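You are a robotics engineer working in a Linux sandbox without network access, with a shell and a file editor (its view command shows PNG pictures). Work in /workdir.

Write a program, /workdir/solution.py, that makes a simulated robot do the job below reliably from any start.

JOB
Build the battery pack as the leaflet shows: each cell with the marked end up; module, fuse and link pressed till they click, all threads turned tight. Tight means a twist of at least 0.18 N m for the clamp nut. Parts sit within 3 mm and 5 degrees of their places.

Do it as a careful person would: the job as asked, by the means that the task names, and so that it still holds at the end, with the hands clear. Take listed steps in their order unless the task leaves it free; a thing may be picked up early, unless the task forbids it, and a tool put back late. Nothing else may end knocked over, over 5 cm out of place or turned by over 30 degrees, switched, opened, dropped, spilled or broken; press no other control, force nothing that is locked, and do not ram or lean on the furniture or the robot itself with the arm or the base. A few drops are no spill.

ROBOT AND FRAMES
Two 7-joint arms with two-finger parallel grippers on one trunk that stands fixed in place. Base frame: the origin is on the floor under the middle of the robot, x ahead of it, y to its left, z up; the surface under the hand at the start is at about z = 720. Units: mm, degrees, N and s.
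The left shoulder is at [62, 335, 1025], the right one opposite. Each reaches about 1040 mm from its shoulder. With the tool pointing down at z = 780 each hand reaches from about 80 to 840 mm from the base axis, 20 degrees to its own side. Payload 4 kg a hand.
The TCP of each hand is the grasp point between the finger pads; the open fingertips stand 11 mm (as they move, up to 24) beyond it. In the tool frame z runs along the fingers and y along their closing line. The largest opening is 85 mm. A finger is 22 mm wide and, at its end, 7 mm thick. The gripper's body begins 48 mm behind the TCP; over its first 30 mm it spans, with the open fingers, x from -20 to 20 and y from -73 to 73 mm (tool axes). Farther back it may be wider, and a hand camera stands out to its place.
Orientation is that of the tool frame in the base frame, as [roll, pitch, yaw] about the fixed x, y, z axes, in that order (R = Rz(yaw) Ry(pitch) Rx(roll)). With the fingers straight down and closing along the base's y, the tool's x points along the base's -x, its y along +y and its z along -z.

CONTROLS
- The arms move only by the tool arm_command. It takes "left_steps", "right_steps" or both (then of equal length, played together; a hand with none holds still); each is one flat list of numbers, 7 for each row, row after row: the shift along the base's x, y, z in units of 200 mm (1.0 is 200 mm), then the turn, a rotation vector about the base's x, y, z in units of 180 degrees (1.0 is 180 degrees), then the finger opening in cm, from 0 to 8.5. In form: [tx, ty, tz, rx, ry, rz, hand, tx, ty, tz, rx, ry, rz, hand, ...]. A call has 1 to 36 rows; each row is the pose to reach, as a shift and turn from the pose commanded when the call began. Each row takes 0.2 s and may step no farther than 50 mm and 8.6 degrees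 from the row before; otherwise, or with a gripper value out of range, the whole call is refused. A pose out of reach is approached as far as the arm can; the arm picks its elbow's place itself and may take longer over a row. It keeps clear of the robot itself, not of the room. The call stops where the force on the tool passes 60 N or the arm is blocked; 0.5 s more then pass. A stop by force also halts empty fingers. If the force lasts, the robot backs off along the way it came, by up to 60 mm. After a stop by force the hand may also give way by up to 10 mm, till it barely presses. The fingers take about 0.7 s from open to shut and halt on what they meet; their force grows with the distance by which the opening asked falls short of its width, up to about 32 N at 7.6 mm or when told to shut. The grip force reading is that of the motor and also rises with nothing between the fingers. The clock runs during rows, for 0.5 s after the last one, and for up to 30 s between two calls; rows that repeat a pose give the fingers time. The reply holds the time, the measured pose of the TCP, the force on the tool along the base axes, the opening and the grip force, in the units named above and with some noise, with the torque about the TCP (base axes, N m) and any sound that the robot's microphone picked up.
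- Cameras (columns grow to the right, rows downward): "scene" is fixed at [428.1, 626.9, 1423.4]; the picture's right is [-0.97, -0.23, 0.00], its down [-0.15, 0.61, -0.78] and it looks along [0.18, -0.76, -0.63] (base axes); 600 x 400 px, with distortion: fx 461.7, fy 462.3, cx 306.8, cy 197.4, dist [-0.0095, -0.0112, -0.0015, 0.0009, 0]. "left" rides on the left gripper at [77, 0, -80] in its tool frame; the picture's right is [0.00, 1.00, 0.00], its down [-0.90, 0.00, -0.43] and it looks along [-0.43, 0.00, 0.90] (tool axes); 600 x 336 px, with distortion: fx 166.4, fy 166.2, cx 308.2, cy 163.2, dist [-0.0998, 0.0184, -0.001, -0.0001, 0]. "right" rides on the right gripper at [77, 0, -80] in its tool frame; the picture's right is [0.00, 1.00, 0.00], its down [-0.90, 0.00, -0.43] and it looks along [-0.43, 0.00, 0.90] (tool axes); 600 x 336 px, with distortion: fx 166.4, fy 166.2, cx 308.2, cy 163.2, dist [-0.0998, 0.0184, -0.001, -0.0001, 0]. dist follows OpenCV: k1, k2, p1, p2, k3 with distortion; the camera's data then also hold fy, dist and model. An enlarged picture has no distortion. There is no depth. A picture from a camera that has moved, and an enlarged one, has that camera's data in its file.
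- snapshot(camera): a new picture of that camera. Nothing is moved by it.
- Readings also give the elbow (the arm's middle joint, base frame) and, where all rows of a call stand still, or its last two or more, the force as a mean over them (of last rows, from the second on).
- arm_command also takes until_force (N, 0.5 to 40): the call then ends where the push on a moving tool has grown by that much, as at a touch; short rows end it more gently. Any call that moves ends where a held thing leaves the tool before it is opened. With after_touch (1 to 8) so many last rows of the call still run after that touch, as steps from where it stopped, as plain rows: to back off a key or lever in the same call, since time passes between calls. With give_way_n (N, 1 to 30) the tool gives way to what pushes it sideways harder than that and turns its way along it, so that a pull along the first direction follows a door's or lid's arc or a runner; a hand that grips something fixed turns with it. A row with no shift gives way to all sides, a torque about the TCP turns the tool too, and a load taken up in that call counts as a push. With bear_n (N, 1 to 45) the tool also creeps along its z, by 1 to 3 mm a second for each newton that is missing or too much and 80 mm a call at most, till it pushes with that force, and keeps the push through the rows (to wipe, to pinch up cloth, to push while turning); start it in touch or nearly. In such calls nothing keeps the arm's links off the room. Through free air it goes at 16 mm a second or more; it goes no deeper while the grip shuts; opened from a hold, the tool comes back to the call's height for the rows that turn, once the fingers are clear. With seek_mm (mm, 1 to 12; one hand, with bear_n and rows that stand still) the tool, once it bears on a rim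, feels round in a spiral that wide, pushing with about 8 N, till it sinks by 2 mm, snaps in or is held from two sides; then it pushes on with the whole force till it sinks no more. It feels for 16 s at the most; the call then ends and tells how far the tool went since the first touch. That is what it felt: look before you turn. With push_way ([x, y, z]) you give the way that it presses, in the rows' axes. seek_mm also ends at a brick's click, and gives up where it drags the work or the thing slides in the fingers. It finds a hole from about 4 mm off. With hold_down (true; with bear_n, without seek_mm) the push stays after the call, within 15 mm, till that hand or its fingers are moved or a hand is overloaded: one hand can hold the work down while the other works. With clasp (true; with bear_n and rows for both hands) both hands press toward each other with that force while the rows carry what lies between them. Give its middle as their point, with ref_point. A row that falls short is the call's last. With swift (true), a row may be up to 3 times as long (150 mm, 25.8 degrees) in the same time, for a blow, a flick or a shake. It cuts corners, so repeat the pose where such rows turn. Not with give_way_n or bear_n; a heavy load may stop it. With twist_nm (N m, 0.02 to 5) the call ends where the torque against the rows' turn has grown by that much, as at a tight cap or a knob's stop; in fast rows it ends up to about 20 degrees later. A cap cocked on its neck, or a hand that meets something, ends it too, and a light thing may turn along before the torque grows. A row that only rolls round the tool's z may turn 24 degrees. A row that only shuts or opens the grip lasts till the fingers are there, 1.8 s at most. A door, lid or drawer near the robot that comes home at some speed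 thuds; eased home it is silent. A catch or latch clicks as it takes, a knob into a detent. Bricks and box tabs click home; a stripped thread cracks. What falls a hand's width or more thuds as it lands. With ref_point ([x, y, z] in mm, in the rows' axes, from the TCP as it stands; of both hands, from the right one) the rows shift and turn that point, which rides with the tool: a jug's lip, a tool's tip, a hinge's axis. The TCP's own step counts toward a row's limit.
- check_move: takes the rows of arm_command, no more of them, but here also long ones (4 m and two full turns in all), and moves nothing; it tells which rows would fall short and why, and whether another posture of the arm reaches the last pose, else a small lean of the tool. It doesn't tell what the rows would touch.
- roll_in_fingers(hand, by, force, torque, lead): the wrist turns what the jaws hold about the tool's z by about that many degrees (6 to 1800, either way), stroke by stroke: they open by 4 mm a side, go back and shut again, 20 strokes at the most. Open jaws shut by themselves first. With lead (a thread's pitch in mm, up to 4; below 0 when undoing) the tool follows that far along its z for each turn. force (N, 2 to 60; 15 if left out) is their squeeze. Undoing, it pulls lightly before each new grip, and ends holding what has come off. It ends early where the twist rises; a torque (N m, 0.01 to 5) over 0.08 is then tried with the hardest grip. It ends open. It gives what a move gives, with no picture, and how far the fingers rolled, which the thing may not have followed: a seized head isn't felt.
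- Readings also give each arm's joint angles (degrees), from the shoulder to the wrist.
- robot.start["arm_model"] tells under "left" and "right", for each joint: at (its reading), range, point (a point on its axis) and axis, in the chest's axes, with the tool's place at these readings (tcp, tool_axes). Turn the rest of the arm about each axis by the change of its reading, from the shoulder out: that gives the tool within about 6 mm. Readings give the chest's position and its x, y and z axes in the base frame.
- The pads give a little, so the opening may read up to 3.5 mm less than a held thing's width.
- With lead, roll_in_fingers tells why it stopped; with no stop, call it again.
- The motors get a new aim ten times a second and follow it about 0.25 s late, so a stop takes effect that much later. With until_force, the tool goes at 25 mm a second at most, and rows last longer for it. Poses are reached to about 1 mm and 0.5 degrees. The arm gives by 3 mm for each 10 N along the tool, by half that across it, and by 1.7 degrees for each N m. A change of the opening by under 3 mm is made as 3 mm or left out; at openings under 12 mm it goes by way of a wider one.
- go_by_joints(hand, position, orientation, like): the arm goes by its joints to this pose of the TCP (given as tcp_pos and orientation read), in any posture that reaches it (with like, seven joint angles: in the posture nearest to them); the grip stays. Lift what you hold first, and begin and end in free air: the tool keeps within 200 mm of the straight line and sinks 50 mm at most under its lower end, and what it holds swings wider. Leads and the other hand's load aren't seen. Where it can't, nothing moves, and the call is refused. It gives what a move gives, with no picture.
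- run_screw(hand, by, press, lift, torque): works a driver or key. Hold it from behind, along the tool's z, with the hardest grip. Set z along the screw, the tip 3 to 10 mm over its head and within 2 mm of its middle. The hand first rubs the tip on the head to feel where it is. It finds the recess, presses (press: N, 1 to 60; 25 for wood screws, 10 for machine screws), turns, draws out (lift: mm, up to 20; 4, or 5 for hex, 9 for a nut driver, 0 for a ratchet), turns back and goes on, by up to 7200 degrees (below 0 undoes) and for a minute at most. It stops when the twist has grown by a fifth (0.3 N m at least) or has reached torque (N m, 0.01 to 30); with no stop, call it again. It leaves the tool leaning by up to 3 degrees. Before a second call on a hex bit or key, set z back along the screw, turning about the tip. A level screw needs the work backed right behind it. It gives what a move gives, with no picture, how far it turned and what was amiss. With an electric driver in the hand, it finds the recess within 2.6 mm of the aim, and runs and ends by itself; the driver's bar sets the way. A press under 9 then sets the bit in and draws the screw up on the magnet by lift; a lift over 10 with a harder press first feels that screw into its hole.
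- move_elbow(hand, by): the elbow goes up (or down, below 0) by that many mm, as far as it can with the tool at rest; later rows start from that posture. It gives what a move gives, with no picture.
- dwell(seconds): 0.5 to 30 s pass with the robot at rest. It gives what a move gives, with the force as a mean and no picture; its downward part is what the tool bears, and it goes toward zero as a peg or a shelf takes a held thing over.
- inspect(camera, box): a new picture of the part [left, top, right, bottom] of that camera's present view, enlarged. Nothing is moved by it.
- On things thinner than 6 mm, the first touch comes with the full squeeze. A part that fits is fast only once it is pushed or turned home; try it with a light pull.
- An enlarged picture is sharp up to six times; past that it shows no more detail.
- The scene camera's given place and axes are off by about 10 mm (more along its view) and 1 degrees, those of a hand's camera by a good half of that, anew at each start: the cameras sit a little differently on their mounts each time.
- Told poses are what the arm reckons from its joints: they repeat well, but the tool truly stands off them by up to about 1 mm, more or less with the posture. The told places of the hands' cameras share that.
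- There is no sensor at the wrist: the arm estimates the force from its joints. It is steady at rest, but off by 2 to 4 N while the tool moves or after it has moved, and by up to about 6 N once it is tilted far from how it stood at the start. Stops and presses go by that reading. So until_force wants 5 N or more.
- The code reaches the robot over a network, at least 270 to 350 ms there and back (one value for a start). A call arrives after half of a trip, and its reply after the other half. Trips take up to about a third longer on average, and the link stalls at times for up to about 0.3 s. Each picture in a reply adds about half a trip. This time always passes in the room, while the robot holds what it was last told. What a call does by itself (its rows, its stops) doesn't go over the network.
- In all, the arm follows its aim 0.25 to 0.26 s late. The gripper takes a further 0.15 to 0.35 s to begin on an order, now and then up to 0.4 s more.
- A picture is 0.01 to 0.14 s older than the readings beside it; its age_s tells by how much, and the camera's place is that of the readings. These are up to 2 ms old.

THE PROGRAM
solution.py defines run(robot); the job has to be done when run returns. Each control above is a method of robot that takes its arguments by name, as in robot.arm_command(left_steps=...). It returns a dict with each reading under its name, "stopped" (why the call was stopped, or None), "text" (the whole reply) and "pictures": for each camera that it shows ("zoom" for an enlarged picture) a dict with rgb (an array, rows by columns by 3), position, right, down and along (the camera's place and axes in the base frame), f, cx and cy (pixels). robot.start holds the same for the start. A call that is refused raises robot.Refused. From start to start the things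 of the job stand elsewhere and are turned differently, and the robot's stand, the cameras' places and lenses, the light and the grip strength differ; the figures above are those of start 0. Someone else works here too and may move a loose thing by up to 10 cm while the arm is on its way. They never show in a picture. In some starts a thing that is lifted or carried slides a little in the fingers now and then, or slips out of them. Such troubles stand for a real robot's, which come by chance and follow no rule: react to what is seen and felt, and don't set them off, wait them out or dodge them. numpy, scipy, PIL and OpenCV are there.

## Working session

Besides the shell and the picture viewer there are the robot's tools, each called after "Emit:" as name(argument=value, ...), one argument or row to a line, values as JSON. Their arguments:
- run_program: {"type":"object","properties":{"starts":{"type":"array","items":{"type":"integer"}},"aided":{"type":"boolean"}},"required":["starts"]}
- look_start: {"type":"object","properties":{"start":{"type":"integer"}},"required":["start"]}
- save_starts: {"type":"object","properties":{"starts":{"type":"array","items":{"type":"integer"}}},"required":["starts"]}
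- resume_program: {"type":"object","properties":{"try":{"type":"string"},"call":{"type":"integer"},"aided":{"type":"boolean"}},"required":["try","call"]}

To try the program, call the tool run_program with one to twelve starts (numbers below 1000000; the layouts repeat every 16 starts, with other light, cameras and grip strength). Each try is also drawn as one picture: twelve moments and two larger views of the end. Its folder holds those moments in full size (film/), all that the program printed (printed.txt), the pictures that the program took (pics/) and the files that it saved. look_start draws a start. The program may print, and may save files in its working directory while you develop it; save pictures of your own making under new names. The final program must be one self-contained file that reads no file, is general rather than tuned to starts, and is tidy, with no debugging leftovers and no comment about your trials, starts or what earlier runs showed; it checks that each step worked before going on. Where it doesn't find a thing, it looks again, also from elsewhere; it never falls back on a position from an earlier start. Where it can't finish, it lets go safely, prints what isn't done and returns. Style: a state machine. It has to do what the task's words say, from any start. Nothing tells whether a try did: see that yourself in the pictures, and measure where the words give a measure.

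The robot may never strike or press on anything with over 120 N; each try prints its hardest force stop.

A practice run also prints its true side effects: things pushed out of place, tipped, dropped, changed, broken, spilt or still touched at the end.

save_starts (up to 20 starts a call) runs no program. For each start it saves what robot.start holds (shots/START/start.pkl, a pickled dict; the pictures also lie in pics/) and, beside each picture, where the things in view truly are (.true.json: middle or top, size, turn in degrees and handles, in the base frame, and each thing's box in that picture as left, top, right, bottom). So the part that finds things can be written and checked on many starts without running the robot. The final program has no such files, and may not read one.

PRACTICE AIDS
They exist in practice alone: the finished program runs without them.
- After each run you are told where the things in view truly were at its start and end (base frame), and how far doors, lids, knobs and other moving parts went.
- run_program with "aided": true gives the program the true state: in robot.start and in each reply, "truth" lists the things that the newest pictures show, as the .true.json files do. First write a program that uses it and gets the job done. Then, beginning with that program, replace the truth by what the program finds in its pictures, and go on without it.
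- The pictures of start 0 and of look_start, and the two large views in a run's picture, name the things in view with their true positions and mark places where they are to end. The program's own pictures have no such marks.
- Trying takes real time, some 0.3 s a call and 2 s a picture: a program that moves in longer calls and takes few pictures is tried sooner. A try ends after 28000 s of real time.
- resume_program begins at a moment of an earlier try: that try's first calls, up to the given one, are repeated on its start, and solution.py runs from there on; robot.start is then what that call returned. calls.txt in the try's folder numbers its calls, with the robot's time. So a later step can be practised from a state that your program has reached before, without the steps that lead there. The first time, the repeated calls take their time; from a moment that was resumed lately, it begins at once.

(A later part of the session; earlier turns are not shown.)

```bash
cd /workdir; cat src/f_world.py; sed -n 1,230p src/g_build.py
```

```text
# ---------------------------------------------------------------- what is known, and what to move next

class World:
    def __init__(self, hands):
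        self.hands, self.seats, self.loose = hands, leaflet(), []
        self.bench = self.cradle = None
        self.ghosts = []        # parts that were not there on a closer look

    def pose_of(self, seat):
        return self.cradle.pose @ seat.pose

    def nut_of(self, hand):
        return next(seat for seat in self.seats if seat.side == hand.side)

    def built(self):
        return [self.cradle] + [Part(seat.kind, self.pose_of(seat)) for seat in self.seats if seat.filled]

    def obstacles(self, *without):
        parts = [part for part in self.built() + self.loose if part not in without]
        return np.vstack([self.bench.boards, self.bench.wood] + [part.points for part in parts])

    def take_stock(self, views, thorough):
        """Finds the fixed things and as many loose parts of each kind as there are empty seats."""
        self.bench, self.loose = Bench(views, self.cradle), []
        wanted = [seat.kind for seat in self.seats if not seat.filled]
        for kind in dict.fromkeys(wanted):
            found = find_loose(kind, views, self.bench, self.built(), wanted.count(kind), thorough)
            found.sort(key=lambda entry: 0.4 * self.doubts(entry[1]) - entry[0])
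            self.loose += [part for _, part in found[:wanted.count(kind)]]

    def doubts(self, part):
        return sum(ghost.kind is part.kind and norm(ghost.pose[:2, 3] - part.pose[:2, 3]) < 12 for ghost in self.ghosts)

    def lying_on(self, part):
        """The loose parts that would be lifted with this one."""
        def over(other):
            points = apply(inv(part.pose), other.points)
            return sum(np.sum(solid.depth(points - drop * part.pose[2, :3]) > 1.5) for drop in range(4, 30, 4)
                       for solid in part.kind.solids[:2])

        return [other for other in self.loose if other is not part and other.pose[2, 3] > part.pose[2, 3] - 3 and over(other) > 3]

    def rest_for(self, kind, pose):
        """The usual rest of this kind that is nearest to the pose."""
        rests = [rest for rest in kind.rests if rest[0] % 90 == 0]
        return min(rests, key=lambda rest: (abs(rest[0] - angle(pose[:3, 2], UP)) // 20, rest[1]))

    def move_aside(self, part, keep_free):
        """A move that takes a part to a free spot, clear of the given points."""
        planner = Planner(self.hands, part.kind, self.obstacles(part))
        picks = planner.holds(part.pose, PICK_STROKE)
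        spots = Planner(self.hands, part.kind, np.vstack([planner.obstacles, keep_free]))
        return planner.staged(part, picks, spots.free_poses(self.bench, *self.rest_for(part.kind, part.pose)))

    def move_back(self, part, hold):
        """A move that brings a part from this hold to a free spot, or None."""
        planner = Planner(self.hands, part.kind, self.obstacles(part))
        rests = {pitch: height for pitch, height in part.kind.rests[::-1] if pitch % 90 == 0}
        for rests in (rests.items(), part.kind.falls):
            move = planner.staged(part, [hold], [pose for rest in rests for pose in planner.free_poses(self.bench, *rest)])
            if move:
                return move
        return None

    def next_move(self, seat):
        """The move that fills the seat or, if there is none, one that leads to it."""
        goal, kind = self.pose_of(seat), seat.kind
        parts = [part for part in self.loose if part.kind is kind]
        if not parts:
            raise Setback(f"no loose {kind.name} is to be seen")
        free = [part for part in parts if not self.lying_on(part)]
        planners = {part: Planner(self.hands, kind, self.obstacles(part)) for part in free}
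        picks = {part: planners[part].holds(part.pose, PICK_STROKE) for part in free}
        places = Planner(self.hands, kind, self.obstacles(*parts[:len(parts) == 1])).places(goal, seat.side)
        move = cheapest(Planner.direct(part, picks[part], places) for part in free)
        if kind is CELL and not move:
            turned = [part for part in free if part.pose[:3, 2] @ goal[:3, 2] < 0.5]
            same = len(free) - len(turned)
            move = not same and cheapest(planners[part].handed_over(part, picks[part], places) for part in turned)
        if move:
            move.seat, move.within = seat, inv(self.cradle.pose) @ move.place.pose
        if not move or move.cost > 6 and not move.meeting:
            rest = self.rest_for(kind, goal)
            easiest = sorted((part for part in free if picks[part] and (kind is not CELL or part.pose[:3, 2] @ goal[:3, 2] > -0.5)),
                             key=lambda part: picks[part][0].cost)
            move = cheapest([move] + [planners[part].staged(part, picks[part], planners[part].free_poses(self.bench, *rest), places)
                                      for part in easiest[:1] if places])
        return move or self.clearing_move(parts, goal)

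    def cradle_move(self):
        """A move that brings both posts under an upright hand, or clears its way; None if they are."""
        def strain(pose):
            return max(hand.strain(pose @ shifted(self.nut_of(hand).pose, UP * 14) @ NUT.spins @ GRIPS[NUT][0].tool).min()
                       for hand in self.hands)

        def gap(points, pose):
            return box_distance(np.array([[(-43, -120, -PLATE), (47, 120, 200)]]), apply(inv(pose), points))

        now = self.cradle.pose
        if strain(now) < 1.0:
            return None
        options, least = [], min(8, gap(self.bench.wood, now) - 0.5)
        for shift in grid(spaced(-110, 0, 10), spaced(-60, 60, 10), [0]):
            way = [shifted(now, shift * share) for share in (0.3, 0.6, 1)]
            if strain(way[-1]) < strain(now) - 0.3 and min(gap(self.bench.wood, pose) for pose in way) > least:
                blockers = [part for part in self.loose if min(gap(part.points, pose) for pose in way) < 8
                            or gap(part.points, way[-1]) < min(32, gap(part.points, now))]
                options.append((2 * strain(way[-1]) + norm(shift) / 50 + 0.7 * len(blockers), way, blockers))
        for _, way, blockers in sorted(options, key=lambda option: option[0])[:6]:
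            if blockers:
                move = self.move_aside(blockers[0], np.vstack([apply(pose, CRADLE.points) for pose in way]))
            else:
                around = np.vstack([self.obstacles(self.cradle), apply(now, CRADLE.solids[-3].corners)])
                planner = Planner(self.hands, CRADLE, around)
                move = planner.direct(self.cradle, planner.holds(now, PICK_STROKE),
                                      Planner(self.hands, CRADLE, self.bench.wood).holds(way[-1], PICK_STROKE))
            if move:
                return move
        return None

    def fingertip_hold(self, hands, point):
        """How one of these hands can set its shut fingertips on this point of the pack."""
        obstacles = self.obstacles()
        spot = self.cradle.pose @ frame(*point)
        holds = Planner(hands, SPOT, obstacles[obstacles[:, 2] > spot[2, 3] + 2]).holds(spot, 0)
        if not holds:
            raise Setback("no way was found to press on the pack")
        return holds[0]

    def clearing_move(self, parts, goal):
        """A move that takes away what lies on or next to one of these parts."""
        for part in parts:
            tree = cKDTree(part.points[:, :2])
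            gaps = {other: tree.query(other.points[:, :2])[0].min() for other in self.loose if other is not part}
            for other in self.lying_on(part) or sorted((other for other in gaps if gaps[other] < 35), key=gaps.get):
                move = self.move_aside(other, np.vstack([part.points, other.points]))
                if move:
                    return move
        raise Setback(f"no way was found to hold the {parts[0].kind.name}")


# ---------------------------------------------------------------- the state machine

CRUISE = TABLE + 118          # gripper and load cross the bench above this height
LABEL_HEIGHT = TABLE + PLATE
MOST_SETBACKS = 24
PITCH = 1.0
PUSH_FITS = (MODULE, FUSE, LINK)

# Yaw, lean, aim in front of the label, and height of the poses from which a camera is calibrated.
LABEL_STATIONS = [(0, 10, 0, 880), (45, 25, 0, 890), (70, -10, 30, 880), (110, -35, 30, 880), (165, -25, 50, 880)]
# Position, yaw and lean of the left hand's poses for looking over the bench; the right hand mirrors them.
FRONT_STATIONS = [((600, 400, 910), 0, 0), ((600, 130, 910), 0, 0), ((650, 40, 890), 0, 10)]
BACK_STATIONS = [((620, 200, 910), 130, -15), ((640, 420, 910), 170, -15)]
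OUTER_STATIONS = [((620, 570, 910), 120, -10), ((610, 560, 900), 20, 5)]


class Builder:
    """Each state is a method that returns the next state; a Setback leads to the state recover."""

    def __init__(self, robot):
        self.robot = robot
        self.hands = [Hand(robot, "left"), Hand(robot, "right")]
        self.world = World(self.hands)
        self.move = self.hand = self.held = None      # the move under way, its hand, and the part's pose in that
        self.subject = None                           # the part to be examined next
        self.examined = set()
        self.setbacks = self.surveys = self.retries = 0

    def run(self):
        state = self.unfold
        while state:
            try:
                state = state()
            except (Setback, self.robot.Refused, ValueError, IndexError) as trouble:
                print(f"Setback in {state.__name__}: {trouble}")
                self.setbacks += 1
                state = self.recover if self.setbacks <= MOST_SETBACKS + 3 else None
        undone = [seat.name for seat in self.world.seats if not seat.done]
        print("Not done: " + ", ".join(undone) if undone else "The battery pack is built.")

    # -- looking

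    def look_from(self, hand, stations):
        """Wide views from the stations, which lie a little elsewhere on each round."""
        views, wander = [], 25 * np.sin(self.surveys * np.array([2.0, 2.7, 0.0]))
        for (x, y, z), yaw, lean in stations:
            hand.travel(pointing(wander + (x, y * hand.side, z), yaw * hand.side, lean), CRUISE)
            views.append(hand.look())
        return views

    def spot_cradle(self, hand, views):
        """Searches the views for the cradle, and goes to the likeliest places till it can read the label."""
        area = grid(spaced(480, 820, 4), spaced(-340, 340, 4))
        turns = [frame(yaw=yaw) for yaw in spaced(-45, 45, 5)]
        found = [entry for view in views for entry in search(CRADLE, [view], area, [(LABEL_HEIGHT, turns)], 2)]
        found += [(0.6, self.world.cradle.pose)] if self.world.cradle else []
        for _, pose in sorted(found, key=lambda entry: -entry[0])[:4]:
            hand.travel(hand.viewpoint(pose[:3, 3], 0, 10, 880), CRUISE)
            sighting = sight_label(hand.look(apply(pose, LABEL_CORNERS * [2, 1.1, 1])), pose)
            if sighting:
                return Part(CRADLE, sighting[0])
        raise Setback("the cradle was not seen")

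    def calibrate(self, hand, sightings):
        found = [(view, sight_label(view, self.world.cradle.pose)) for view in sightings]
        found = [(view, *sighting) for view, sighting in found if sighting]
        if len(found) < 3:
            raise Setback("the cradle's label could not be read")
        pose = fit_label([(view, marks) for view, _, marks in found], found[0][1], hand.camera)[0]
        for view in sightings:
            view.refresh()
        pose[2, 3], marks = LABEL_HEIGHT, [(view, read_marks(view, pose)) for view in sightings]
        pose, miss = fit_label(marks, pose, hand.camera)
        if miss > 0.5:
            raise Setback("the views of the label do not agree")
        rise = LABEL_HEIGHT - pose[2, 3]
        hand.camera.rise += rise
        hand.aim, self.world.cradle.pose = shifted(hand.aim, UP * rise), shifted(pose, UP * rise)
        hand.calibrated = True

    def sight_cradle(self, hand, tool, load=NO_LOAD):
        """Measures the cradle's pose anew, from near this tool pose where the fingers leave the label in view."""
        near = self.world.cradle.pose.copy()
        near[2, 3] = LABEL_HEIGHT
        boxes = np.vstack([gripper_boxes(max(hand.opening, hand.width))[:11], bounds(load)])
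        steps = grid(spaced(-160, 40, 40), spaced(-120, 120, 40), [0], [0], [0], spaced(-80, 80, 40))
        poses = np.array([hand.within_reach(stepped(tool, step)) for step in steps])
        marks = np.array([readable_marks(hand.camera, inv(near) @ pose, boxes) for pose in poses])
        costs = excess(-marks, -7, 1.5) + hand.strain(poses) + norm(steps / ([120] * 5 + [25]), axis=1)
        for _ in range(2):
            vantage = poses[np.argmin(costs + hand.misgivings(poses))]
            hand.travel(vantage, CRUISE, load)
            view = hand.look(apply(near, LABEL_CORNERS))
            sighting = sight_label(view, near)
            if sighting:
                self.world.cradle.pose = fit_label([(view, sighting[1])], near, rise=0.15)[0]
                return
            costs += 5 * (norm(poses[:, :3, 3] - vantage[:3, 3], axis=1) < 50)
        raise Setback("the cradle is not where it was")

    def confirm(self, part, views, guess, play, reach=2.0):
        """The pose of a loose part as these close views show it."""
        pose, score, share = fit_part(part.kind, views, guess, play, reach)
        if score + share < 0.55:
            self.world.ghosts.append(part)
            raise Setback(f"the {part.kind.name} is not where it was")
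        return pose

    def check_hold(self):
        """Sees where the part sits in the fingers; it can slide and turn in the plane of the pads."""
        hand, kind = self.hand, self.move.part.kind
        if not self.holding:
            raise Setback(f"the {kind.name} has slipped out of the fingers")
        view = hand.look(apply(hand.pose @ self.held, kind.corners * ([2, 1.1, 2] if kind.long else 1.5)))
        pose, share = fit_outline(kind, [view], view.tool @ self.held, [0.5, 0.1, 0.5, 0.05, 0.15, 0.05], view.tool[:3, :3])
        self.held = inv(view.tool) @ pose

    # -- handling

    def other(self, hand):
        return self.hands[hand is self.hands[0]]

    def park(self, hand):
        goal = pointing((400, 520 * hand.side, 1020), 30 * hand.side)
        if norm(hand.aim[:3, 3] - goal[:3, 3]) > 10:
            hand.travel(goal, CRUISE)

    def call_up(self, hand, opening):
        """Parks the other hand and sets this one's opening for its next move."""
        self.park(self.other(hand))
        hand.opening = opening

    @property
    def holding(self):
        return self.held is not None and self.hand.width > 6

    @property
    def load(self):
        """The held part's corners in the tool frame."""
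        return apply(self.held, self.move.part.kind.corners)

    def above(self, tool):
        """The pose over this one at which gripper and load clear all that is on the bench."""
        points = np.vstack([box_corners(gripper_boxes(self.hand.width)), self.load])
        return shifted(tool, UP * max(CRUISE - 6 - apply(tool, points)[:, 2].min(), 0))

    def reach_for(self, hand, tool, what, slack=1.5):
        """Lowers the open fingers round something, ready to stop at a touch."""
        if hand.feel(tool) and hand.pose[2, 3] > tool[2, 3] + slack:
            hand.shunned.append(tool)
            raise Setback(f"the fingers met something beside the {what}")

    def grasp(self, hand, grip, pose):
        """Shuts the fingers on the part that stands at this pose; they open again if it is not there."""
        off = step_between(np.eye(4), inv(pose @ grip.tool) @ hand.pose) * [1, 0, 1, 0, 1, 0]
        opening = hand.opening
        hand.set_opening(0)
        width = hand.width
        if not -4.5 < width - grip.width < 3:
            hand.set_opening(opening)
            hand.shunned.append(hand.aim)
            raise Setback(f"the fingers shut to {width:.0f} mm, not to {grip.width:.0f} mm")
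        self.hand, self.held = hand, inv(grip.tool @ stepped(np.eye(4), off))

    def let_go(self, stroke):
        hand, self.held = self.hand, None
        hand.set_opening(self.move.place.grip.width + stroke)
        hand.lift(HOVER)

    def set_fingertips(self, hold, margin=0.0):
        """Sets a hand's shut fingertips on a spot, which may be higher than supposed by the margin."""
        hand = hold.hand
        hand.opening = 0
        hand.travel(shifted(hold.tool, UP * HOVER), CRUISE)
        hand.move(shifted(hold.tool, UP * (margin + 15)), 15)
        hand.feel(shifted(hold.tool, -UP * 4), shift=2.5)
        if not -4 < hand.pose[2, 3] - hold.tool[2, 3] < margin + 4:
            hand.shunned.append(hold.tool)
            raise Setback("the fingertips did not come down where they should")

    def roll(self, hand, seat, degrees, torque):
        """Turns a nut down till the torque is reached. Returns how far the fingers rolled, and whether it was."""
        rolled = 0.0
        while degrees - rolled > 90:
            hand.use("roll_in_fingers", by=degrees - rolled, force=20, torque=torque, lead=PITCH)
            stroke = abs(hand.reply["fingers rolled"])
            rolled += stroke
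            seat.pose = shifted(seat.pose, -UP * PITCH * stroke / 360)
            if hand.reply["stopped"] or stroke < 5:
                return rolled, "torque asked for" in hand.reply["text"]
        return rolled, False

    # -- states

    def unfold(self):
        for hand in self.hands:
            hand.go_home()
        return self.survey

    def survey(self):
        """Looks over the bench with both hands, and calibrates their cameras on the first round."""
        world, views, thorough = self.world, [], self.surveys > 0
        for hand in self.hands:
            self.call_up(hand, 85)
            views += self.look_from(hand, FRONT_STATIONS)
            if not hand.calibrated:
                balance_colours(hand.camera, views[-3:])
            if hand is self.hands[0]:
                world.cradle = self.spot_cradle(hand, views[-2:])
            labels = []
            for yaw, lean, ahead, height in LABEL_STATIONS[::2 if hand.calibrated else 1]:
                target = apply(world.cradle.pose, (-ahead, 0, 0))
                hand.travel(hand.viewpoint(target, yaw * hand.side, lean, height), CRUISE)
                views.append(hand.look())
                if not hand.calibrated:
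                    labels.append(hand.look(apply(world.cradle.pose, LABEL_CORNERS * [2, 1.1, 1])))
            if labels:
                self.calibrate(hand, labels)
            views += self.look_from(hand, BACK_STATIONS + OUTER_STATIONS * thorough)
        for view in views:
            view.refresh()
        world.take_stock(views, thorough)
        self.examined.clear()
        self.surveys += 1
        return self.choose

    def choose(self):
        world = self.world
```

```bash
cd /workdir; sed -n 230,470p src/g_build.py; cat tools/devrun.py
```

```text
        world = self.world
        seat = next((seat for seat in world.seats if not seat.done), None)
        if not seat:
            return self.finish
        if seat.kind is NUT:
            seat = next((nut for nut in world.seats if nut.kind is NUT and not nut.filled), seat)
        if seat.filled:
            return self.tighten if seat.kind is NUT else self.press_home
        unseen = [part for part in world.loose if part not in self.examined and part.kind is not CELL]
        self.subject = next((part for part in unseen if part.kind is seat.kind), None)
        if not self.subject:
            self.move, self.retries = seat.kind is NUT and world.cradle_move() or world.next_move(seat), 0
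            self.subject = next((part for part in unseen if part is self.move.part), None)
        if self.subject:
            return self.examine
        return self.draw_cradle if self.move.part is world.cradle else self.fetch

    def examine(self):
        """Looks closely at a part from two sides."""
        part = self.subject
        hand = self.hands[bool(part.pose[1, 3] < 0)]
        self.call_up(hand, 85)
        around = part.pose[:3, 3] + grid(*[[-1, 1]] * 3) * ((130, 130, 10) if part.kind.long else (42, 42, 10))
        views = []
        for yaw, lean in ((0, 15), (150, -25)):
            hand.travel(hand.viewpoint(part.pose[:3, 3], yaw * hand.side, lean, CRUISE + 30), CRUISE)
            views.append(hand.look(around))
            self.world.bench.carve(views[-1])
        part.pose = settled(part.kind, self.confirm(part, views, part.pose, resting_play(part.kind, part.pose), 4))
        self.examined.add(part)
        return self.choose

    def fetch(self):
        """Hovers over the part, measures its place once more, and picks it up."""
        pick, part = self.move.pick, self.move.part
        hand = pick.hand
        self.call_up(hand, pick.grip.width + PICK_STROKE)
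        hand.travel(shifted(pick.tool, UP * HOVER), CRUISE)
        view = hand.look(np.vstack([part.points + shift for shift in grid([-14, 14], [-14, 14], [0])]))
        part.pose = self.confirm(part, [view], pick.pose, level_play(part.kind, pick.pose, 4, 6))
        step = step_between(pick.pose, part.pose)
        if norm(step[:3]) > 5 or norm(step[3:]) > 10:
            return self.choose
        tool = part.pose @ pick.grip.tool
        hand.move(shifted(tool, UP * 45))
        self.reach_for(hand, tool, part.kind.name)
        self.grasp(hand, pick.grip, part.pose)
        hand.move(shifted(hand.aim, UP * HOVER), 10)
        return self.hand_over if self.move.meeting else self.insert if self.move.seat else self.set_down

    def hand_over(self):
        giving, taking = self.move.meeting
        giver, taker = giving.hand, taking.hand
        giver.travel(giving.pose @ inv(self.held), CRUISE, self.load)
        self.check_hold()
        cell = giver.pose @ self.held @ inv(giving.pose) @ taking.pose
        away = cell[:3, 2] * np.sign(taking.grip.tool[2, 3])
        taker.opening = taking.grip.width + 20
        taker.travel(shifted(cell @ taking.grip.tool, away * 110), CRUISE)
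        try:
            taker.move(shifted(cell @ taking.grip.tool, away * 45))
            view = taker.look(apply(cell, CELL.corners * [3, 3, 1.3]))
            cell, share = fit_outline(CELL, [view], cell, [1, 1, 1, 0.3, 0.3, 0.05], cell[:3, :3])
            if share < 0.15:
                raise Setback("the cell is not in the giving hand")
            taker.move(shifted(cell @ taking.grip.tool, away * 35))
            if taker.feel(cell @ taking.grip.tool):
                raise Setback("the taking hand met something")
            self.grasp(taker, taking.grip, cell)
            giver.set_opening(giving.grip.width + 20)
        finally:
            idle = self.other(self.hand)
            idle.move(shifted(idle.aim, away * (110 if idle is taker else -110)), 20)
            self.park(idle)
        return self.insert

    def set_down(self):
        hand, move = self.hand, self.move
        hand.travel(self.above(move.place.tool), CRUISE, self.load)
        self.check_hold()
        tool = move.place.pose @ inv(self.held)
        hand.move(shifted(tool, UP * 40), 20)
        hand.feel(shifted(tool, -UP * 1.5), force=6)
        if hand.pose[2, 3] > tool[2, 3] + 5:
            hand.shunned.append(move.place.tool)
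            raise Setback(f"the {move.part.kind.name} came down on something")
        move.part.pose = move.place.pose
        self.let_go(PICK_STROKE)
        return self.recover if move.retreat else self.choose

    def draw_cradle(self):
        """Takes the cradle by its fuse socket and draws it over the mat."""
        move, cradle = self.move, self.world.cradle
        hand, grip = move.pick.hand, move.pick.grip
        self.call_up(hand, grip.width + PICK_STROKE)
        self.sight_cradle(hand, shifted(move.pick.tool, UP * 130))
        tool = cradle.pose @ grip.tool
        hand.travel(shifted(tool, UP * 90), CRUISE)
        hand.move(shifted(tool, UP * 45), 20)
        self.reach_for(hand, tool, "socket", 2)
        self.grasp(hand, grip, cradle.pose)
        stuck = hand.feel(shifted(hand.aim, (move.place.pose - cradle.pose)[:3, 3] * [1, 1, 0]), force=20)
        cradle.pose = hand.pose @ self.held
        self.let_go(PICK_STROKE)
        self.sight_cradle(hand, shifted(hand.aim, UP * 70))
        if stuck:
            raise Setback("the cradle ran into something")
        return self.choose

    def insert(self):
        """Measures cradle and held part from just beside the seat, and lowers the part into it."""
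        hand, cradle, seat = self.hand, self.world.cradle, self.move.seat
        self.sight_cradle(hand, self.above(cradle.pose @ self.move.within @ inv(self.held)), self.load)
        self.check_hold()
        tool = cradle.pose @ self.move.within @ inv(self.held)

        def height():
            return hand.pose[2, 3] - tool[2, 3]

        hand.travel(hand.within_reach(self.above(tool), LONGEST_REACH), CRUISE - 8, self.load)
        hand.move(shifted(tool, UP * max(seat.entry + 12, min(height(), 55))), 20)
        hand.clicks = 0
        if not hand.feel(shifted(tool, UP * (seat.entry + 2.5))):
            hand.feel(shifted(tool, -UP * 2), force=9, shift=1.5)
        if height() > seat.entry + 4 or not self.holding:
            raise Setback(f"the {seat.name} met something over its seat")
        hand.bear(9, 2 if height() > 2 else 0.6)
        if height() > max(seat.entry - 3, seat.entry / 2, seat.catch + 1):
            hand.bear(9, 0.4, seek_mm=4)
            cradle.pose = shifted(cradle.pose, 0.8 * (hand.pose - tool)[:3, 3] * [1, 1, 0])
        if seat.catch + 2.5 < height() < seat.entry - 3:
            hand.feel(shifted(hand.aim, -UP * (height() + 1)), force=9, shift=1.5)
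        if not -3.5 < height() < seat.catch + min(2.5, seat.entry - seat.catch - 1.2):
            hand.shunned.append(tool)
            raise Setback(f"the {seat.name} stopped {height():.1f} mm over its seat")
        return self.screw_on if seat.kind is NUT else self.press if seat.kind in PUSH_FITS else self.release

    def screw_on(self):
        """Runs a nut down to just above the strip; run further, it would lever up the other end."""
        self.held = None
        self.roll(self.hand, self.move.seat, 4.3 * 360, torque=0.06)
        return self.release

    def tighten(self):
        """One hand holds the cradle down while the other turns its nut tight."""
        world = self.world
        hand = next(hand for hand in self.hands if not world.nut_of(hand).fast)
        holder, seat = self.other(hand), world.nut_of(hand)
        self.call_up(hand, GRIPS[NUT][0].width + PICK_STROKE)
        turning = Planner(self.hands, NUT, world.bench.wood).places(world.pose_of(seat), hand.side)
        if not turning:
            raise Setback(f"the {seat.name} is out of reach")
        within = inv(world.cradle.pose) @ turning[0].tool
        self.sight_cradle(hand, hand.within_reach(shifted(turning[0].tool, UP * 50)))
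        tool = world.cradle.pose @ within
        hand.travel(hand.within_reach(shifted(tool, UP * 30), LONGEST_REACH), CRUISE - 8)
        self.set_fingertips(world.fingertip_hold([holder], (-22, 106 * holder.side, 0)))
        holder.bear(20, 1.5, hold_down=True)
        self.reach_for(hand, tool, seat.name, 2)
        rolled, seat.fast = self.roll(hand, seat, 5 * 360, torque=0.3)
        hand.lift(30)
        holder.lift(HOVER)
        if not seat.fast:
            raise Setback(f"the {seat.name} does not get tight")
        if rolled > 150:
            world.nut_of(holder).fast = False
        return self.choose

    def press(self):
        """Presses the held part into its socket till it clicks."""
        for force in (18, 28):
            if not self.hand.clicks:
                self.hand.bear(force, 2)
        self.move.seat.fast = self.hand.clicks > 0
        return self.release

    def release(self):
        hand, seat, part = self.hand, self.move.seat, self.move.part
        pose = hand.pose @ (inv(self.move.place.grip.tool) if self.held is None else self.held)
        seat.filled = True
        self.world.loose.remove(part)
        self.let_go(RELEASE_STROKE if seat.kind is not NUT else PICK_STROKE)
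        view = hand.look(apply(pose, part.kind.corners * ([2, 1.1, 2] if part.kind.long else [2, 2, 1.2])))
        fit_outline(part.kind, [view], pose, level_play(part.kind, pose, 1.5, 1.5))
        return self.choose

    def press_home(self):
        """Presses on the top of a part with shut fingers till it clicks."""
        world = self.world
        seat = next(seat for seat in world.seats if not seat.done)
        top = seat.kind.corners[seat.kind.corners[:, 2] > seat.kind.corners[:, 2].max() - 0.05]
        top = apply(seat.pose, top.mean(axis=0))
        hold = world.fingertip_hold(self.hands, top)
        hand = hold.hand
        self.call_up(hand, 0)
        self.sight_cradle(hand, shifted(hold.tool, UP * 110))
        hold = world.fingertip_hold([hand], top)
        hand.clicks = 0
        self.set_fingertips(hold, seat.entry)
        for force in (20, 32, 45):
            if not hand.clicks:
                hand.bear(force, 3)
        seat.fast = hand.clicks > 0 or abs(hand.pose[2, 3] - hold.tool[2, 3]) < 1.5
        hand.lift(HOVER)
        if not seat.fast:
            hand.shunned.append(hold.tool)
            raise Setback(f"the {seat.name} does not click home")
        return self.choose

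    def recover(self):
        """Lifts the hands clear. A part still held is tried once more or put down; then the robot looks round."""
        if not self.holding:
            self.held = None
        for hand in self.hands:
            hand.aim = hand.pose
            if hand.aim[2, 3] < CRUISE + 30:
                hand.lift(CRUISE + 40 - hand.aim[2, 3])
        if self.holding:
            self.retries += 1
            receiver = self.hand is self.move.place.hand
            if self.retries < 2 and self.move.seat and self.setbacks < MOST_SETBACKS:
                return self.insert if receiver else self.hand_over
            move = self.world.move_back(self.move.part, self.move.place if receiver else self.move.pick)
            self.move = move or Move(self.move.part, self.move.pick, self.move.pick, 0)
            self.move.retreat = True
            return self.set_down
        for hand in self.hands:
            hand.back_off()
        return self.unfold if self.setbacks < MOST_SETBACKS else self.finish

    def finish(self):
        for hand in self.hands:
            self.park(hand)
        return None


def run(robot):
    Builder(robot).run()
"""Dev harness: logs calls, views and fits; checkpoints the Builder at each state; resumes."""
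import sys,os,pickle,types,time,re,json,traceback
sys.path.insert(0,'/workdir/tools')
from dev import source
import numpy as np
np.set_printoptions(precision=2,suppress=True,linewidth=200)
def module(text=None):
    m=types.ModuleType('cur'); sys.modules['cur']=m; text=text or source(); exec(compile(text,'cur.py','exec'),m.__dict__); return m
def shared(m):
    d={('kind',k.name):k for k in m.GRIPS}
    d.update({('grip',k.name,i):g for k in m.GRIPS for i,g in enumerate(m.GRIPS[k])}); return d
def dump(m,obj,path,robot=None):
    ids={id(v):k for k,v in shared(m).items()}
    if robot is not None: ids[id(robot)]=('robot',)
    class P(pickle.Pickler):
        def persistent_id(s,o): return ids.get(id(o))
    with open(path,'wb') as f: P(f,4).dump(obj)
def load(m,path,robot=None):
    d=shared(m); d[('robot',)]=robot
    class U(pickle.Unpickler):
        def persistent_load(s,k): return d.get(tuple(k))
    return U(open(path,'rb')).load()
class Proxy:
    def __init__(s,r,log,n=0): s.r,s.log,s.n=r,log,n; s.start=r.start; s.Refused=r.Refused; s.truth=r.start.get('truth'); s.t=0
    def __getattr__(s,name):
        def call(**k):
            s.n+=1
            try: rep=getattr(s.r,name)(**k)
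            except s.r.Refused as e: s.log('  #%d %s REFUSED %s'%(s.n,name,e)); raise
            s.t=rep.get('time_s',s.t)
            if rep.get('truth'): s.truth=rep['truth']
            if name in('inspect','check_move'):
                if 'fall short' in rep['text']: s.log('  #%d check: %s'%(s.n,rep['text'][:200].replace('\n',' ')))
                return rep
            h=k.get('hand') or ('left' if 'left_steps' in k else 'right')
            o={a:b for a,b in k.items() if not a.endswith('steps') and a not in('hand','like','orientation','push_way')}
            extra=[l for l in rep['text'].split('\n') if not re.match(r'(time_s|left_|right_|chest)',l) and l.strip() and 'joints allow' not in l]
            s.log('  #%d t%.0f %s %s%s p%s w%.1f F%s j%s %s'%(s.n,s.t,h[0],'' if name=='arm_command' else name,o or '',np.array(rep[h+'_tcp_pos']),rep[h+'_width'],np.array(rep[h+'_force']).round().astype(int),np.array(rep[h+'_joint angles'])[[2,4,5,6]].round().astype(int),' | '.join(extra)[:400]))
            if name=='roll_in_fingers' or 'heard' in rep['text'] or 'leaves' in rep['text'] or 'left the' in rep['text']:
                s.n+=1; T=s.r.snapshot(camera='scene').get('truth') or []
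                s.log('    tq',rep[h+'_wrist_torque'],[(t['name'].split()[-1],[int(c) for c in t['centre']],t['tilt'] if t['name']!='pack cradle' else t['yaw']) for t in T if (t['name']!='pack cell' and t['centre'][2]>738) or (t['name']=='pack cell' and t['tilt'] not in (0,180,1,179))])
            rep.pop('pictures',None); return rep
        return call
def run(robot):
    text=source(); open('cur.py','w').write(text); m=module(text); F=open('log.txt','w')
    def log(*a): print(*a,file=F,flush=True)
    opt=json.load(open('/workdir/tools/opt.json')); os.makedirs('ck',exist_ok=True); os.makedirs('fits',exist_ok=True)
    px=Proxy(robot,log,opt.get('call',0))
    if opt.get('resume'):
        b,name=load(m,'/workdir/runs/%s/ck/%d.pkl'%(opt['resume'],opt['call']),px)
        name=opt.get('as',name)
        for old,new in zip(b.world.seats,m.leaflet()):
            if not(old.filled and old.kind is m.NUT): old.pose=new.pose
            old.entry,old.side,old.catch=new.entry,new.side,new.catch; old.__dict__.setdefault('fast',False)
        st=px.start; px.start=pickle.load(open('/workdir/shots/3/start.pkl','rb')); fresh=m.Builder(px); px.start=st
        for h_ in b.hands:
            if 'label_height' in h_.__dict__:
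                h_.camera.rise=732-h_.__dict__.pop('label_height'); h_.aim[2,3]+=h_.camera.rise; h_.calibrated=True
        for o_,n_ in [(b,fresh),(b.world,fresh.world)]+list(zip(b.hands,fresh.hands)):
            for k_,v_ in n_.__dict__.items(): o_.__dict__.setdefault(k_,v_)
        w_=b.world.bench; w_.wood=w_.wood[m.cKDTree(b.world.cradle.points[:,:2]).query(w_.wood[:,:2])[0]>4]
    else: b,name=m.Builder(px),'unfold'
    m.LOG,m.PX=log,px
    def wrapfit(fn):
        f=getattr(m,fn)
        def g(kind,views,guess,play,*a,**k):
            r=f(kind,views,guess,play,*a,**k)
            if len(views)<=3 and not(fn=='fit_outline' and sys._getframe(1).f_code.co_name=='fit_part'):
                g.n+=1; tag='%d_%s%d'%(px.n,fn[4],g.n); who=sys._getframe(1).f_code.co_name
                ax=a[0] if a and fn=='fit_outline' else np.eye(3); st=m.step_between(guess,r[0]); st=np.r_[st[:3]@ax,st[3:]@ax]
                c=m.apply(r[0],(kind.corners.min(0)+kind.corners.max(0))/2); tr=[t for t in px.truth or [] if t['name'].endswith(kind.name.split()[-1])]
                t=min(tr,key=lambda t:np.linalg.norm(t['centre']-c)) if tr else None
                log('  fit',tag,who,kind.name,'step',st,np.array(r[1:]),'err %s tilt %.1f/%s'%(c-t['centre'],m.angle(r[0][:3,2],m.UP),t['tilt']) if t else '')
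                for v in views: v.__dict__.pop('colours',None) if False else None
                dump(m,dict(kind=kind,views=[{k_:x for k_,x in v.__dict__.items() if k_!='colours'} for v in views],guess=guess,play=play,a=a,k=k,r=r,truth=t,who=who),'fits/%s.pkl'%tag)
            return r
        g.n=0; setattr(m,fn,g)
    wrapfit('fit_outline'); wrapfit('fit_part')
    sl=m.sight_label
    def sight(view,near):
        r=sl(view,near); log('  label',None if r is None else (len(r[1]),m.step_between(near,r[0])[[0,1,2,5]]))
        if r is None or len(r[1])<7: dump(m,dict(view={k_:x for k_,x in view.__dict__.items() if k_!='colours'},near=near),'fits/%d_label.pkl'%px.n)
        return r
    m.sight_label=sight
    def desc(h): return '%s%+d/%d:%.1f'%(h.hand.name[0],h.grip.lean,(m.swing_and_twist(h.tool)[1]+180)%360-180,h.cost)
    def hook(state):
        nm=state.__name__; mv=b.move
        log('%s #%d t%.0f'%(nm.upper(),px.n,px.t),*(['%s>%s'%(mv.part.kind.name,mv.seat.name if mv.seat else mv.place.pose[:2,3]),mv.part.pose[:3,3],desc(mv.pick),desc(mv.place)] if nm in('fetch','draw_cradle') else []))
        if nm in('choose','insert','hand_over','recover','tighten','press','press_home','screw_on') and not os.path.exists('ck/%d.pkl'%px.n): dump(m,(b,nm),'ck/%d.pkl'%px.n,px)
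        if b.setbacks>opt.get('setbacks',6): return False
        if nm=='choose' and sum(s.filled for s in b.world.seats)>=opt.get('stop',99): return False
        return True
    def pr(*a):
        log('PRINT',*a); print(*a); e=sys.exc_info()[1]
        if isinstance(e,(ValueError,IndexError)): log(traceback.format_exc()); b.setbacks=99
        if e: log('  truth',[(t['name'].split()[-1],[int(c) for c in t['centre']],t['tilt']) for t in px.truth or []])
    m.print=pr
    states=[n for n in vars(m.Builder) if n in m.STATES] if hasattr(m,'STATES') else opt['states']
    for n in states:
        def mk(f):
            def w(self):
                if sys._getframe(1).f_code.co_name=='run' and not hook(f): return None
                return f(self)
            w.__name__=f.__name__; return w
        setattr(m.Builder,n,mk(getattr(m.Builder,n)))
    if name!='unfold':
        uf=m.Builder.unfold
        def first(self): m.Builder.unfold=uf; return getattr(self,name)
        m.Builder.unfold=first
    try: b.run()
    except Exception: log(traceback.format_exc()); print(traceback.format_exc()[-600:])
    log('END t%.0f'%px.t,[s.name for s in b.world.seats if not s.filled])
```

```bash
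cd /workdir; cat tools/at.sh tools/lg.sh tools/sm.sh; grep -n "^[A-Z]" runs/027_start324/log.txt | tail -40 | cut -c1-220
```

```text
#!/bin/bash
# at.sh RUN PATTERN NLINES [occurrence] : compact log from the line that matches
/workdir/tools/lg.sh $1 | grep -v "w85.0\|^CHOOSE\| tq " | awk -v p="$2" -v n=$3 -v k=${4:-1} '$0~p{c++} c>=k&&n-->0' | cut -c1-${W:-190}
#!/bin/bash
# lg.sh RUNGLOB FROMCALL [TOCALL]: compact log
f=$(ls -d /workdir/runs/$1*/log.txt | head -1)
python3 - $f ${2:-0} ${3:-99999} <<'P'
import sys,re
n=0
for l in open(sys.argv[1]):
    k=re.search(r'#(\d+)',l)
    if k: n=int(k.group(1))
    if int(sys.argv[2])<=n<=int(sys.argv[3]):
        l=re.sub(r'(left|right) joints allow a turn about the tool.s z of: \[.*?\]( \|)?','',l.rstrip()); l=re.sub(r' +',' ',l).replace('[ ','[').replace(' ]',']').replace("'",'').replace('the force on the tool changed by as much as was asked','TOUCH').replace('until_force: ','uf'); l=re.sub(r'; the commanded pose[^|]*','',l); l=re.sub(r'stopped in row (\d+) \(\w+ hand\)',r'STOP\1',l)
        print(l[:330])
P
#!/bin/bash
# sm.sh RUNNO : one-line summaries
for d in /workdir/runs/$1_start*; do n=${d##*start}; echo "== $n (L$((n%16))) seeks $(grep -c seek_mm $d/log.txt) $(tail -1 $d/log.txt | cut -c1-100)"; grep -B0 "^PRINT Setback\|^RECOVER" $d/log.txt | tr '\n' ' ' | sed 's/PRINT Setback in /\n   /g' | cut -c1-200; echo; done | grep -v '^ *$'
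593:PRINT Setback in press_home: the fingertips did not come down where they should
595:RECOVER #638 t1748
601:UNFOLD #643 t1756
604:SURVEY #645 t1769
629:CHOOSE #712 t1862
630:PRESS_HOME #712 t1862
640:PRINT Setback in press_home: the link does not click home
642:RECOVER #723 t1891
648:UNFOLD #728 t1900
651:SURVEY #730 t1906
676:CHOOSE #797 t1998
677:PRESS_HOME #797 t1998
687:PRINT Setback in press_home: the link does not click home
689:RECOVER #808 t2030
695:UNFOLD #813 t2038
698:SURVEY #815 t2052
723:CHOOSE #882 t2144
724:PRESS_HOME #882 t2144
734:PRINT Setback in press_home: the link does not click home
736:RECOVER #893 t2174
742:UNFOLD #898 t2182
745:SURVEY #900 t2192
770:CHOOSE #967 t2284
771:PRESS_HOME #967 t2284
777:PRINT Setback in press_home: the fingertips did not come down where they should
779:RECOVER #974 t2299
785:UNFOLD #979 t2307
788:SURVEY #981 t2314
813:CHOOSE #1048 t2406
814:PRESS_HOME #1048 t2406
820:PRINT Setback in press_home: the fingertips did not come down where they should
822:RECOVER #1055 t2423
828:UNFOLD #1060 t2432
831:SURVEY #1062 t2445
856:CHOOSE #1129 t2536
857:PRESS_HOME #1129 t2536
867:PRINT Setback in press_home: the link does not click home
869:RECOVER #1140 t2567
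870:PRINT Not done: link
871:END t2567 []
```

```bash
cd /workdir; for r in runs/027_*; do echo $r; grep -h "check_hold\|release" $r/log.txt | grep "fuse\|link\|module" | cut -c1-170; done
```

```text
runs/027_start320
  fit 498_o30 check_hold guard module step [ 0.05  0.02  0.04  0.    0.   -0.  ] [0.93] err [ 0.37 -1.02 -0.04] tilt 0.1/0
  fit 510_o31 check_hold guard module step [ 0.01  0.02 -0.    0.    0.   -0.01] [0.92] err [ 1.11 -0.58  0.93] tilt 0.2/0
  fit 521_o32 check_hold guard module step [ 0.01  0.03 -0.04  0.    0.   -0.  ] [0.93] err [ 0.48 -1.58  0.85] tilt 0.5/0
  fit 616_o33 check_hold guard module step [ 0.33  0.01  0.27  0.   -0.   -0.  ] [1.] err [ 0.69 -1.62 -0.26] tilt 0.1/0
  fit 629_o34 release guard module step [-0.75 -0.48  0.    0.   -0.    0.52] [1.] err [-0.33 -1.71 -0.34] tilt 0.5/1
  fit 645_o35 check_hold fuse step [ 1.07  0.    1.09 -0.    0.01  0.  ] [1.] err [-0.2  -0.68 -0.98] tilt 90.0/90
  fit 660_o36 check_hold fuse step [-0.16  0.    0.36 -0.    0.01 -0.  ] [0.98] err [ 0.11 -0.87  1.16] tilt 0.1/0
  fit 672_o37 release fuse step [ 0.35 -0.01  0.01 -0.   -0.    0.22] [0.87] err [ 0.75 -1.06  0.52] tilt 1.7/1
  fit 775_o38 check_hold link step [-0.87  0.   -0.32 -0.    0.01  0.  ] [0.91] err [ 0.9  -0.74  1.21] tilt 89.7/90
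  fit 792_o39 check_hold link step [-1.78 -0.01 -1.57  0.   -0.01  0.  ] [0.78] err [ 0.18  0.63 -0.65] tilt 0.4/0
  fit 804_o40 release link step [ 1.03 -0.54  0.01  0.   -0.   -0.12] [0.66] err [ 0.24 -0.21 -0.26] tilt 1.5/0
runs/027_start321
  fit 511_o31 check_hold guard module step [ 0.32  0.06 -0.03  0.   -0.01 -0.  ] [0.97] err [ 0.18  0.35 -0.34] tilt 0.1/0
  fit 524_o32 release guard module step [-0.53  0.23  0.   -0.    0.    1.69] [0.95] err [ 0.07  0.46 -0.1 ] tilt 1.4/1
  fit 542_o33 check_hold fuse step [ 0.1   0.    0.21 -0.    0.04  0.  ] [0.47] err [-0.43  0.01  0.54] tilt 0.2/0
  fit 554_o34 release fuse step [-2.18 -0.67  0.   -0.    0.   -0.05] [0.9] err [-0.73 -0.21  1.02] tilt 1.8/0
  fit 571_o35 check_hold link step [ 0.26  0.01  0.06  0.   -0.01 -0.  ] [0.71] err [-0.55 -0.05 -0.81] tilt 0.4/1
  fit 583_o36 release link step [-1.9  -0.17 -0.01  0.    0.    0.07] [0.67] err [-1.46  0.25 -0.72] tilt 1.3/0
runs/027_start322
  fit 494_o30 check_hold guard module step [-0.03  0.07 -0.21 -0.    0.    0.  ] [0.92] err [-0.41  1.06 -0.26] tilt 0.2/0
  fit 506_o31 release guard module step [-0.86  0.63  0.   -0.   -0.    0.19] [0.96] err [-0.84  1.54  0.18] tilt 0.6/1
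  fit 522_o32 check_hold fuse step [ 0.23  0.    0.36 -0.    0.01  0.  ] [1.] err [0.64 1.56 0.47] tilt 90.1/90
  fit 537_o33 check_hold fuse step [-0.46  0.01 -0.2  -0.    0.    0.  ] [0.79] err [-0.2   1.03 -0.25] tilt 0.4/0
  fit 549_o34 release fuse step [-3.79  0.54 -0.03 -0.   -0.    0.06] [1.] err [-0.27  1.09 -0.77] tilt 1.9/0
  fit 922_o35 check_hold link step [-0.13  0.01  0.14  0.    0.02  0.  ] [0.84] err [0.31 2.53 0.21] tilt 90.0/90
  fit 937_o36 check_hold link step [ 1.65  0.    1.48 -0.    0.    0.  ] [0.61] err [-1.04  1.51 -0.86] tilt 0.1/1
  fit 948_o37 release link step [-1.9   1.06 -0.01 -0.    0.   -0.23] [0.64] err [-1.93  1.64 -0.73] tilt 0.8/0
runs/027_start324
  fit 515_o31 check_hold guard module step [ 0.33 -0.02  0.06  0.    0.   -0.  ] [0.72] err [ 0.71 -1.12  0.49] tilt 0.3/0
  fit 527_o32 release guard module step [-1.82 -1.15  0.01  0.    0.    0.84] [0.98] err [-0.37 -1.1  -1.08] tilt 0.3/1
  fit 558_o33 check_hold fuse step [-0.1  -0.    0.4  -0.    0.02  0.  ] [0.96] err [-0.25 -1.37  0.39] tilt 90.0/90
  fit 573_o34 check_hold fuse step [ 0.15  0.    0.46 -0.    0.01  0.  ] [0.73] err [ 0.13  0.5  -0.18] tilt 0.2/0
  fit 585_o35 release fuse step [-2.2  -0.94 -0.01 -0.   -0.    0.18] [0.85] err [ 0.75 -0.42 -0.32] tilt 1.5/0
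  fit 601_o36 check_hold link step [-0.35  0.    0.1   0.    0.01 -0.  ] [0.89] err [ 1.27 -0.84  0.34] tilt 90.2/90
  fit 618_o37 check_hold link step [0. 0. 0. 0. 0. 0.] [0.] err [-1.62  0.54 -3.77] tilt 0.1/0
  fit 629_o38 release link step [ 0.95 -2.08  0.   -0.   -0.    0.2 ] [0.11] err [-12.16  -1.7   13.17] tilt 1.8/107
runs/027_start325
  fit 676_o31 check_hold guard module step [-0.33  0.04 -0.02  0.    0.   -0.  ] [0.94] err [ 0.96  0.74 -0.22] tilt 0.6/0
  fit 689_o32 release guard module step [-1.49  1.02 -0.01 -0.   -0.    0.75] [0.81] err [-1.37  0.22 -0.16] tilt 0.9/1
  fit 705_o33 check_hold fuse step [ 0.1   0.    0.46  0.    0.01 -0.  ] [0.98] err [ 0.44  0.93 -0.03] tilt 89.7/90
  fit 722_o34 check_hold fuse step [ 0.2  -0.    0.55  0.    0.01 -0.  ] [0.9] err [-2.35  0.03  0.57] tilt 0.2/0
  fit 734_o35 release fuse step [ 0.67  0.13 -0.01  0.   -0.   -0.29] [0.47] err [-13.1    3.54   6.3 ] tilt 1.4/50
runs/027_start327
  fit 611_o33 check_hold guard module step [ 0.23 -0.02  0.16  0.    0.   -0.  ] [0.9] err [-0.4   0.28  0.11] tilt 0.2/0
  fit 624_o34 release guard module step [ 0.32 -0.53  0.01 -0.   -0.    1.08] [0.97] err [ 0.2  -0.04 -0.1 ] tilt 1.2/2
  fit 643_o35 check_hold fuse step [ 0.27 -0.01  0.16  0.   -0.   -0.  ] [0.53] err [-1.03 -0.28  0.6 ] tilt 0.2/0
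  fit 655_o36 release fuse step [-0.75 -0.76 -0.    0.    0.   -0.51] [1.] err [-1.28 -0.55  0.55] tilt 1.3/0
  fit 671_o37 check_hold link step [ 0.01 -0.02  0.12 -0.    0.02 -0.  ] [0.89] err [-0.11 -1.15 -0.15] tilt 90.0/90
  fit 689_o38 check_hold link step [0. 0. 0. 0. 0. 0.] [0.] err [ 0.44 -0.31 -3.55] tilt 0.3/1
  fit 700_o39 release link step [-0.06 -0.65 -0.   -0.    0.   -0.09] [0.42] err [-17.15   0.08   8.31] tilt 1.6/28
runs/027_start328
  fit 618_o33 check_hold guard module step [ 1.07  0.08  0.42 -0.   -0.    0.  ] [1.] err [-0.65 -0.2  -0.51] tilt 0.2/0
  fit 633_o34 check_hold guard module step [ 0.48  0.07  0.09  0.   -0.01 -0.01] [0.82] err [ 0.6  -0.3   0.51] tilt 0.2/0
  fit 646_o35 release guard module step [-2.52 -0.63  0.   -0.   -0.    1.88] [0.95] err [ 0.27  0.64 -0.37] tilt 1.3/2
  fit 665_o36 check_hold fuse step [ 0.4  -0.    0.53  0.    0.01 -0.  ] [0.62] err [-0.99 -0.3   0.26] tilt 0.3/0
  fit 676_o37 release fuse step [ 1.11  0.22  0.02  0.   -0.   -0.13] [0.89] err [ 0.24  0.16 -1.1 ] tilt 1.1/0
  fit 696_o38 check_hold link step [ 0.69 -0.    0.42  0.   -0.01 -0.  ] [0.76] err [-0.66 -0.17 -0.89] tilt 0.2/0
  fit 708_o39 release link step [-2.34  0.67 -0.03 -0.    0.    0.27] [0.69] err [-1.21  0.33 -1.02] tilt 1.1/0
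runs/027_start330
runs/027_start331
  fit 509_o31 check_hold guard module step [ 1.37 -0.02  0.6  -0.   -0.01  0.  ] [0.98] err [-1.15 -0.06 -1.01] tilt 0.3/0
  fit 522_o32 release guard module step [-1.95  0.41  0.01  0.   -0.    0.18] [0.55] err [-1.65 -0.63 -1.16] tilt 0.3/0
  fit 538_o33 check_hold fuse step [ 0.88  0.    1.05 -0.    0.02  0.  ] [1.] err [-0.62  0.92 -1.02] tilt 89.8/90
  fit 555_o34 check_hold fuse step [-1.57 -0.01 -1.01 -0.    0.    0.  ] [0.75] err [-0.39  0.01  0.2 ] tilt 0.3/0
  fit 566_o35 release fuse step [ 0.8  -0.51  0.02  0.   -0.   -0.09] [0.87] err [-0.12 -0.89 -1.15] tilt 0.9/0
  fit 584_o36 check_hold link step [ 0.76  0.    0.8  -0.    0.01  0.  ] [0.83] err [-1.46 -0.48 -0.23] tilt 89.9/90
  fit 601_o37 check_hold link step [-1.25 -0.01 -1.1  -0.   -0.01  0.  ] [0.85] err [-0.94 -0.06  0.07] tilt 0.1/1
  fit 613_o38 release link step [-0.43  0.09  0.01  0.   -0.   -0.03] [0.66] err [-2.13 -0.97 -0.68] tilt 1.3/0
runs/027_start333
```

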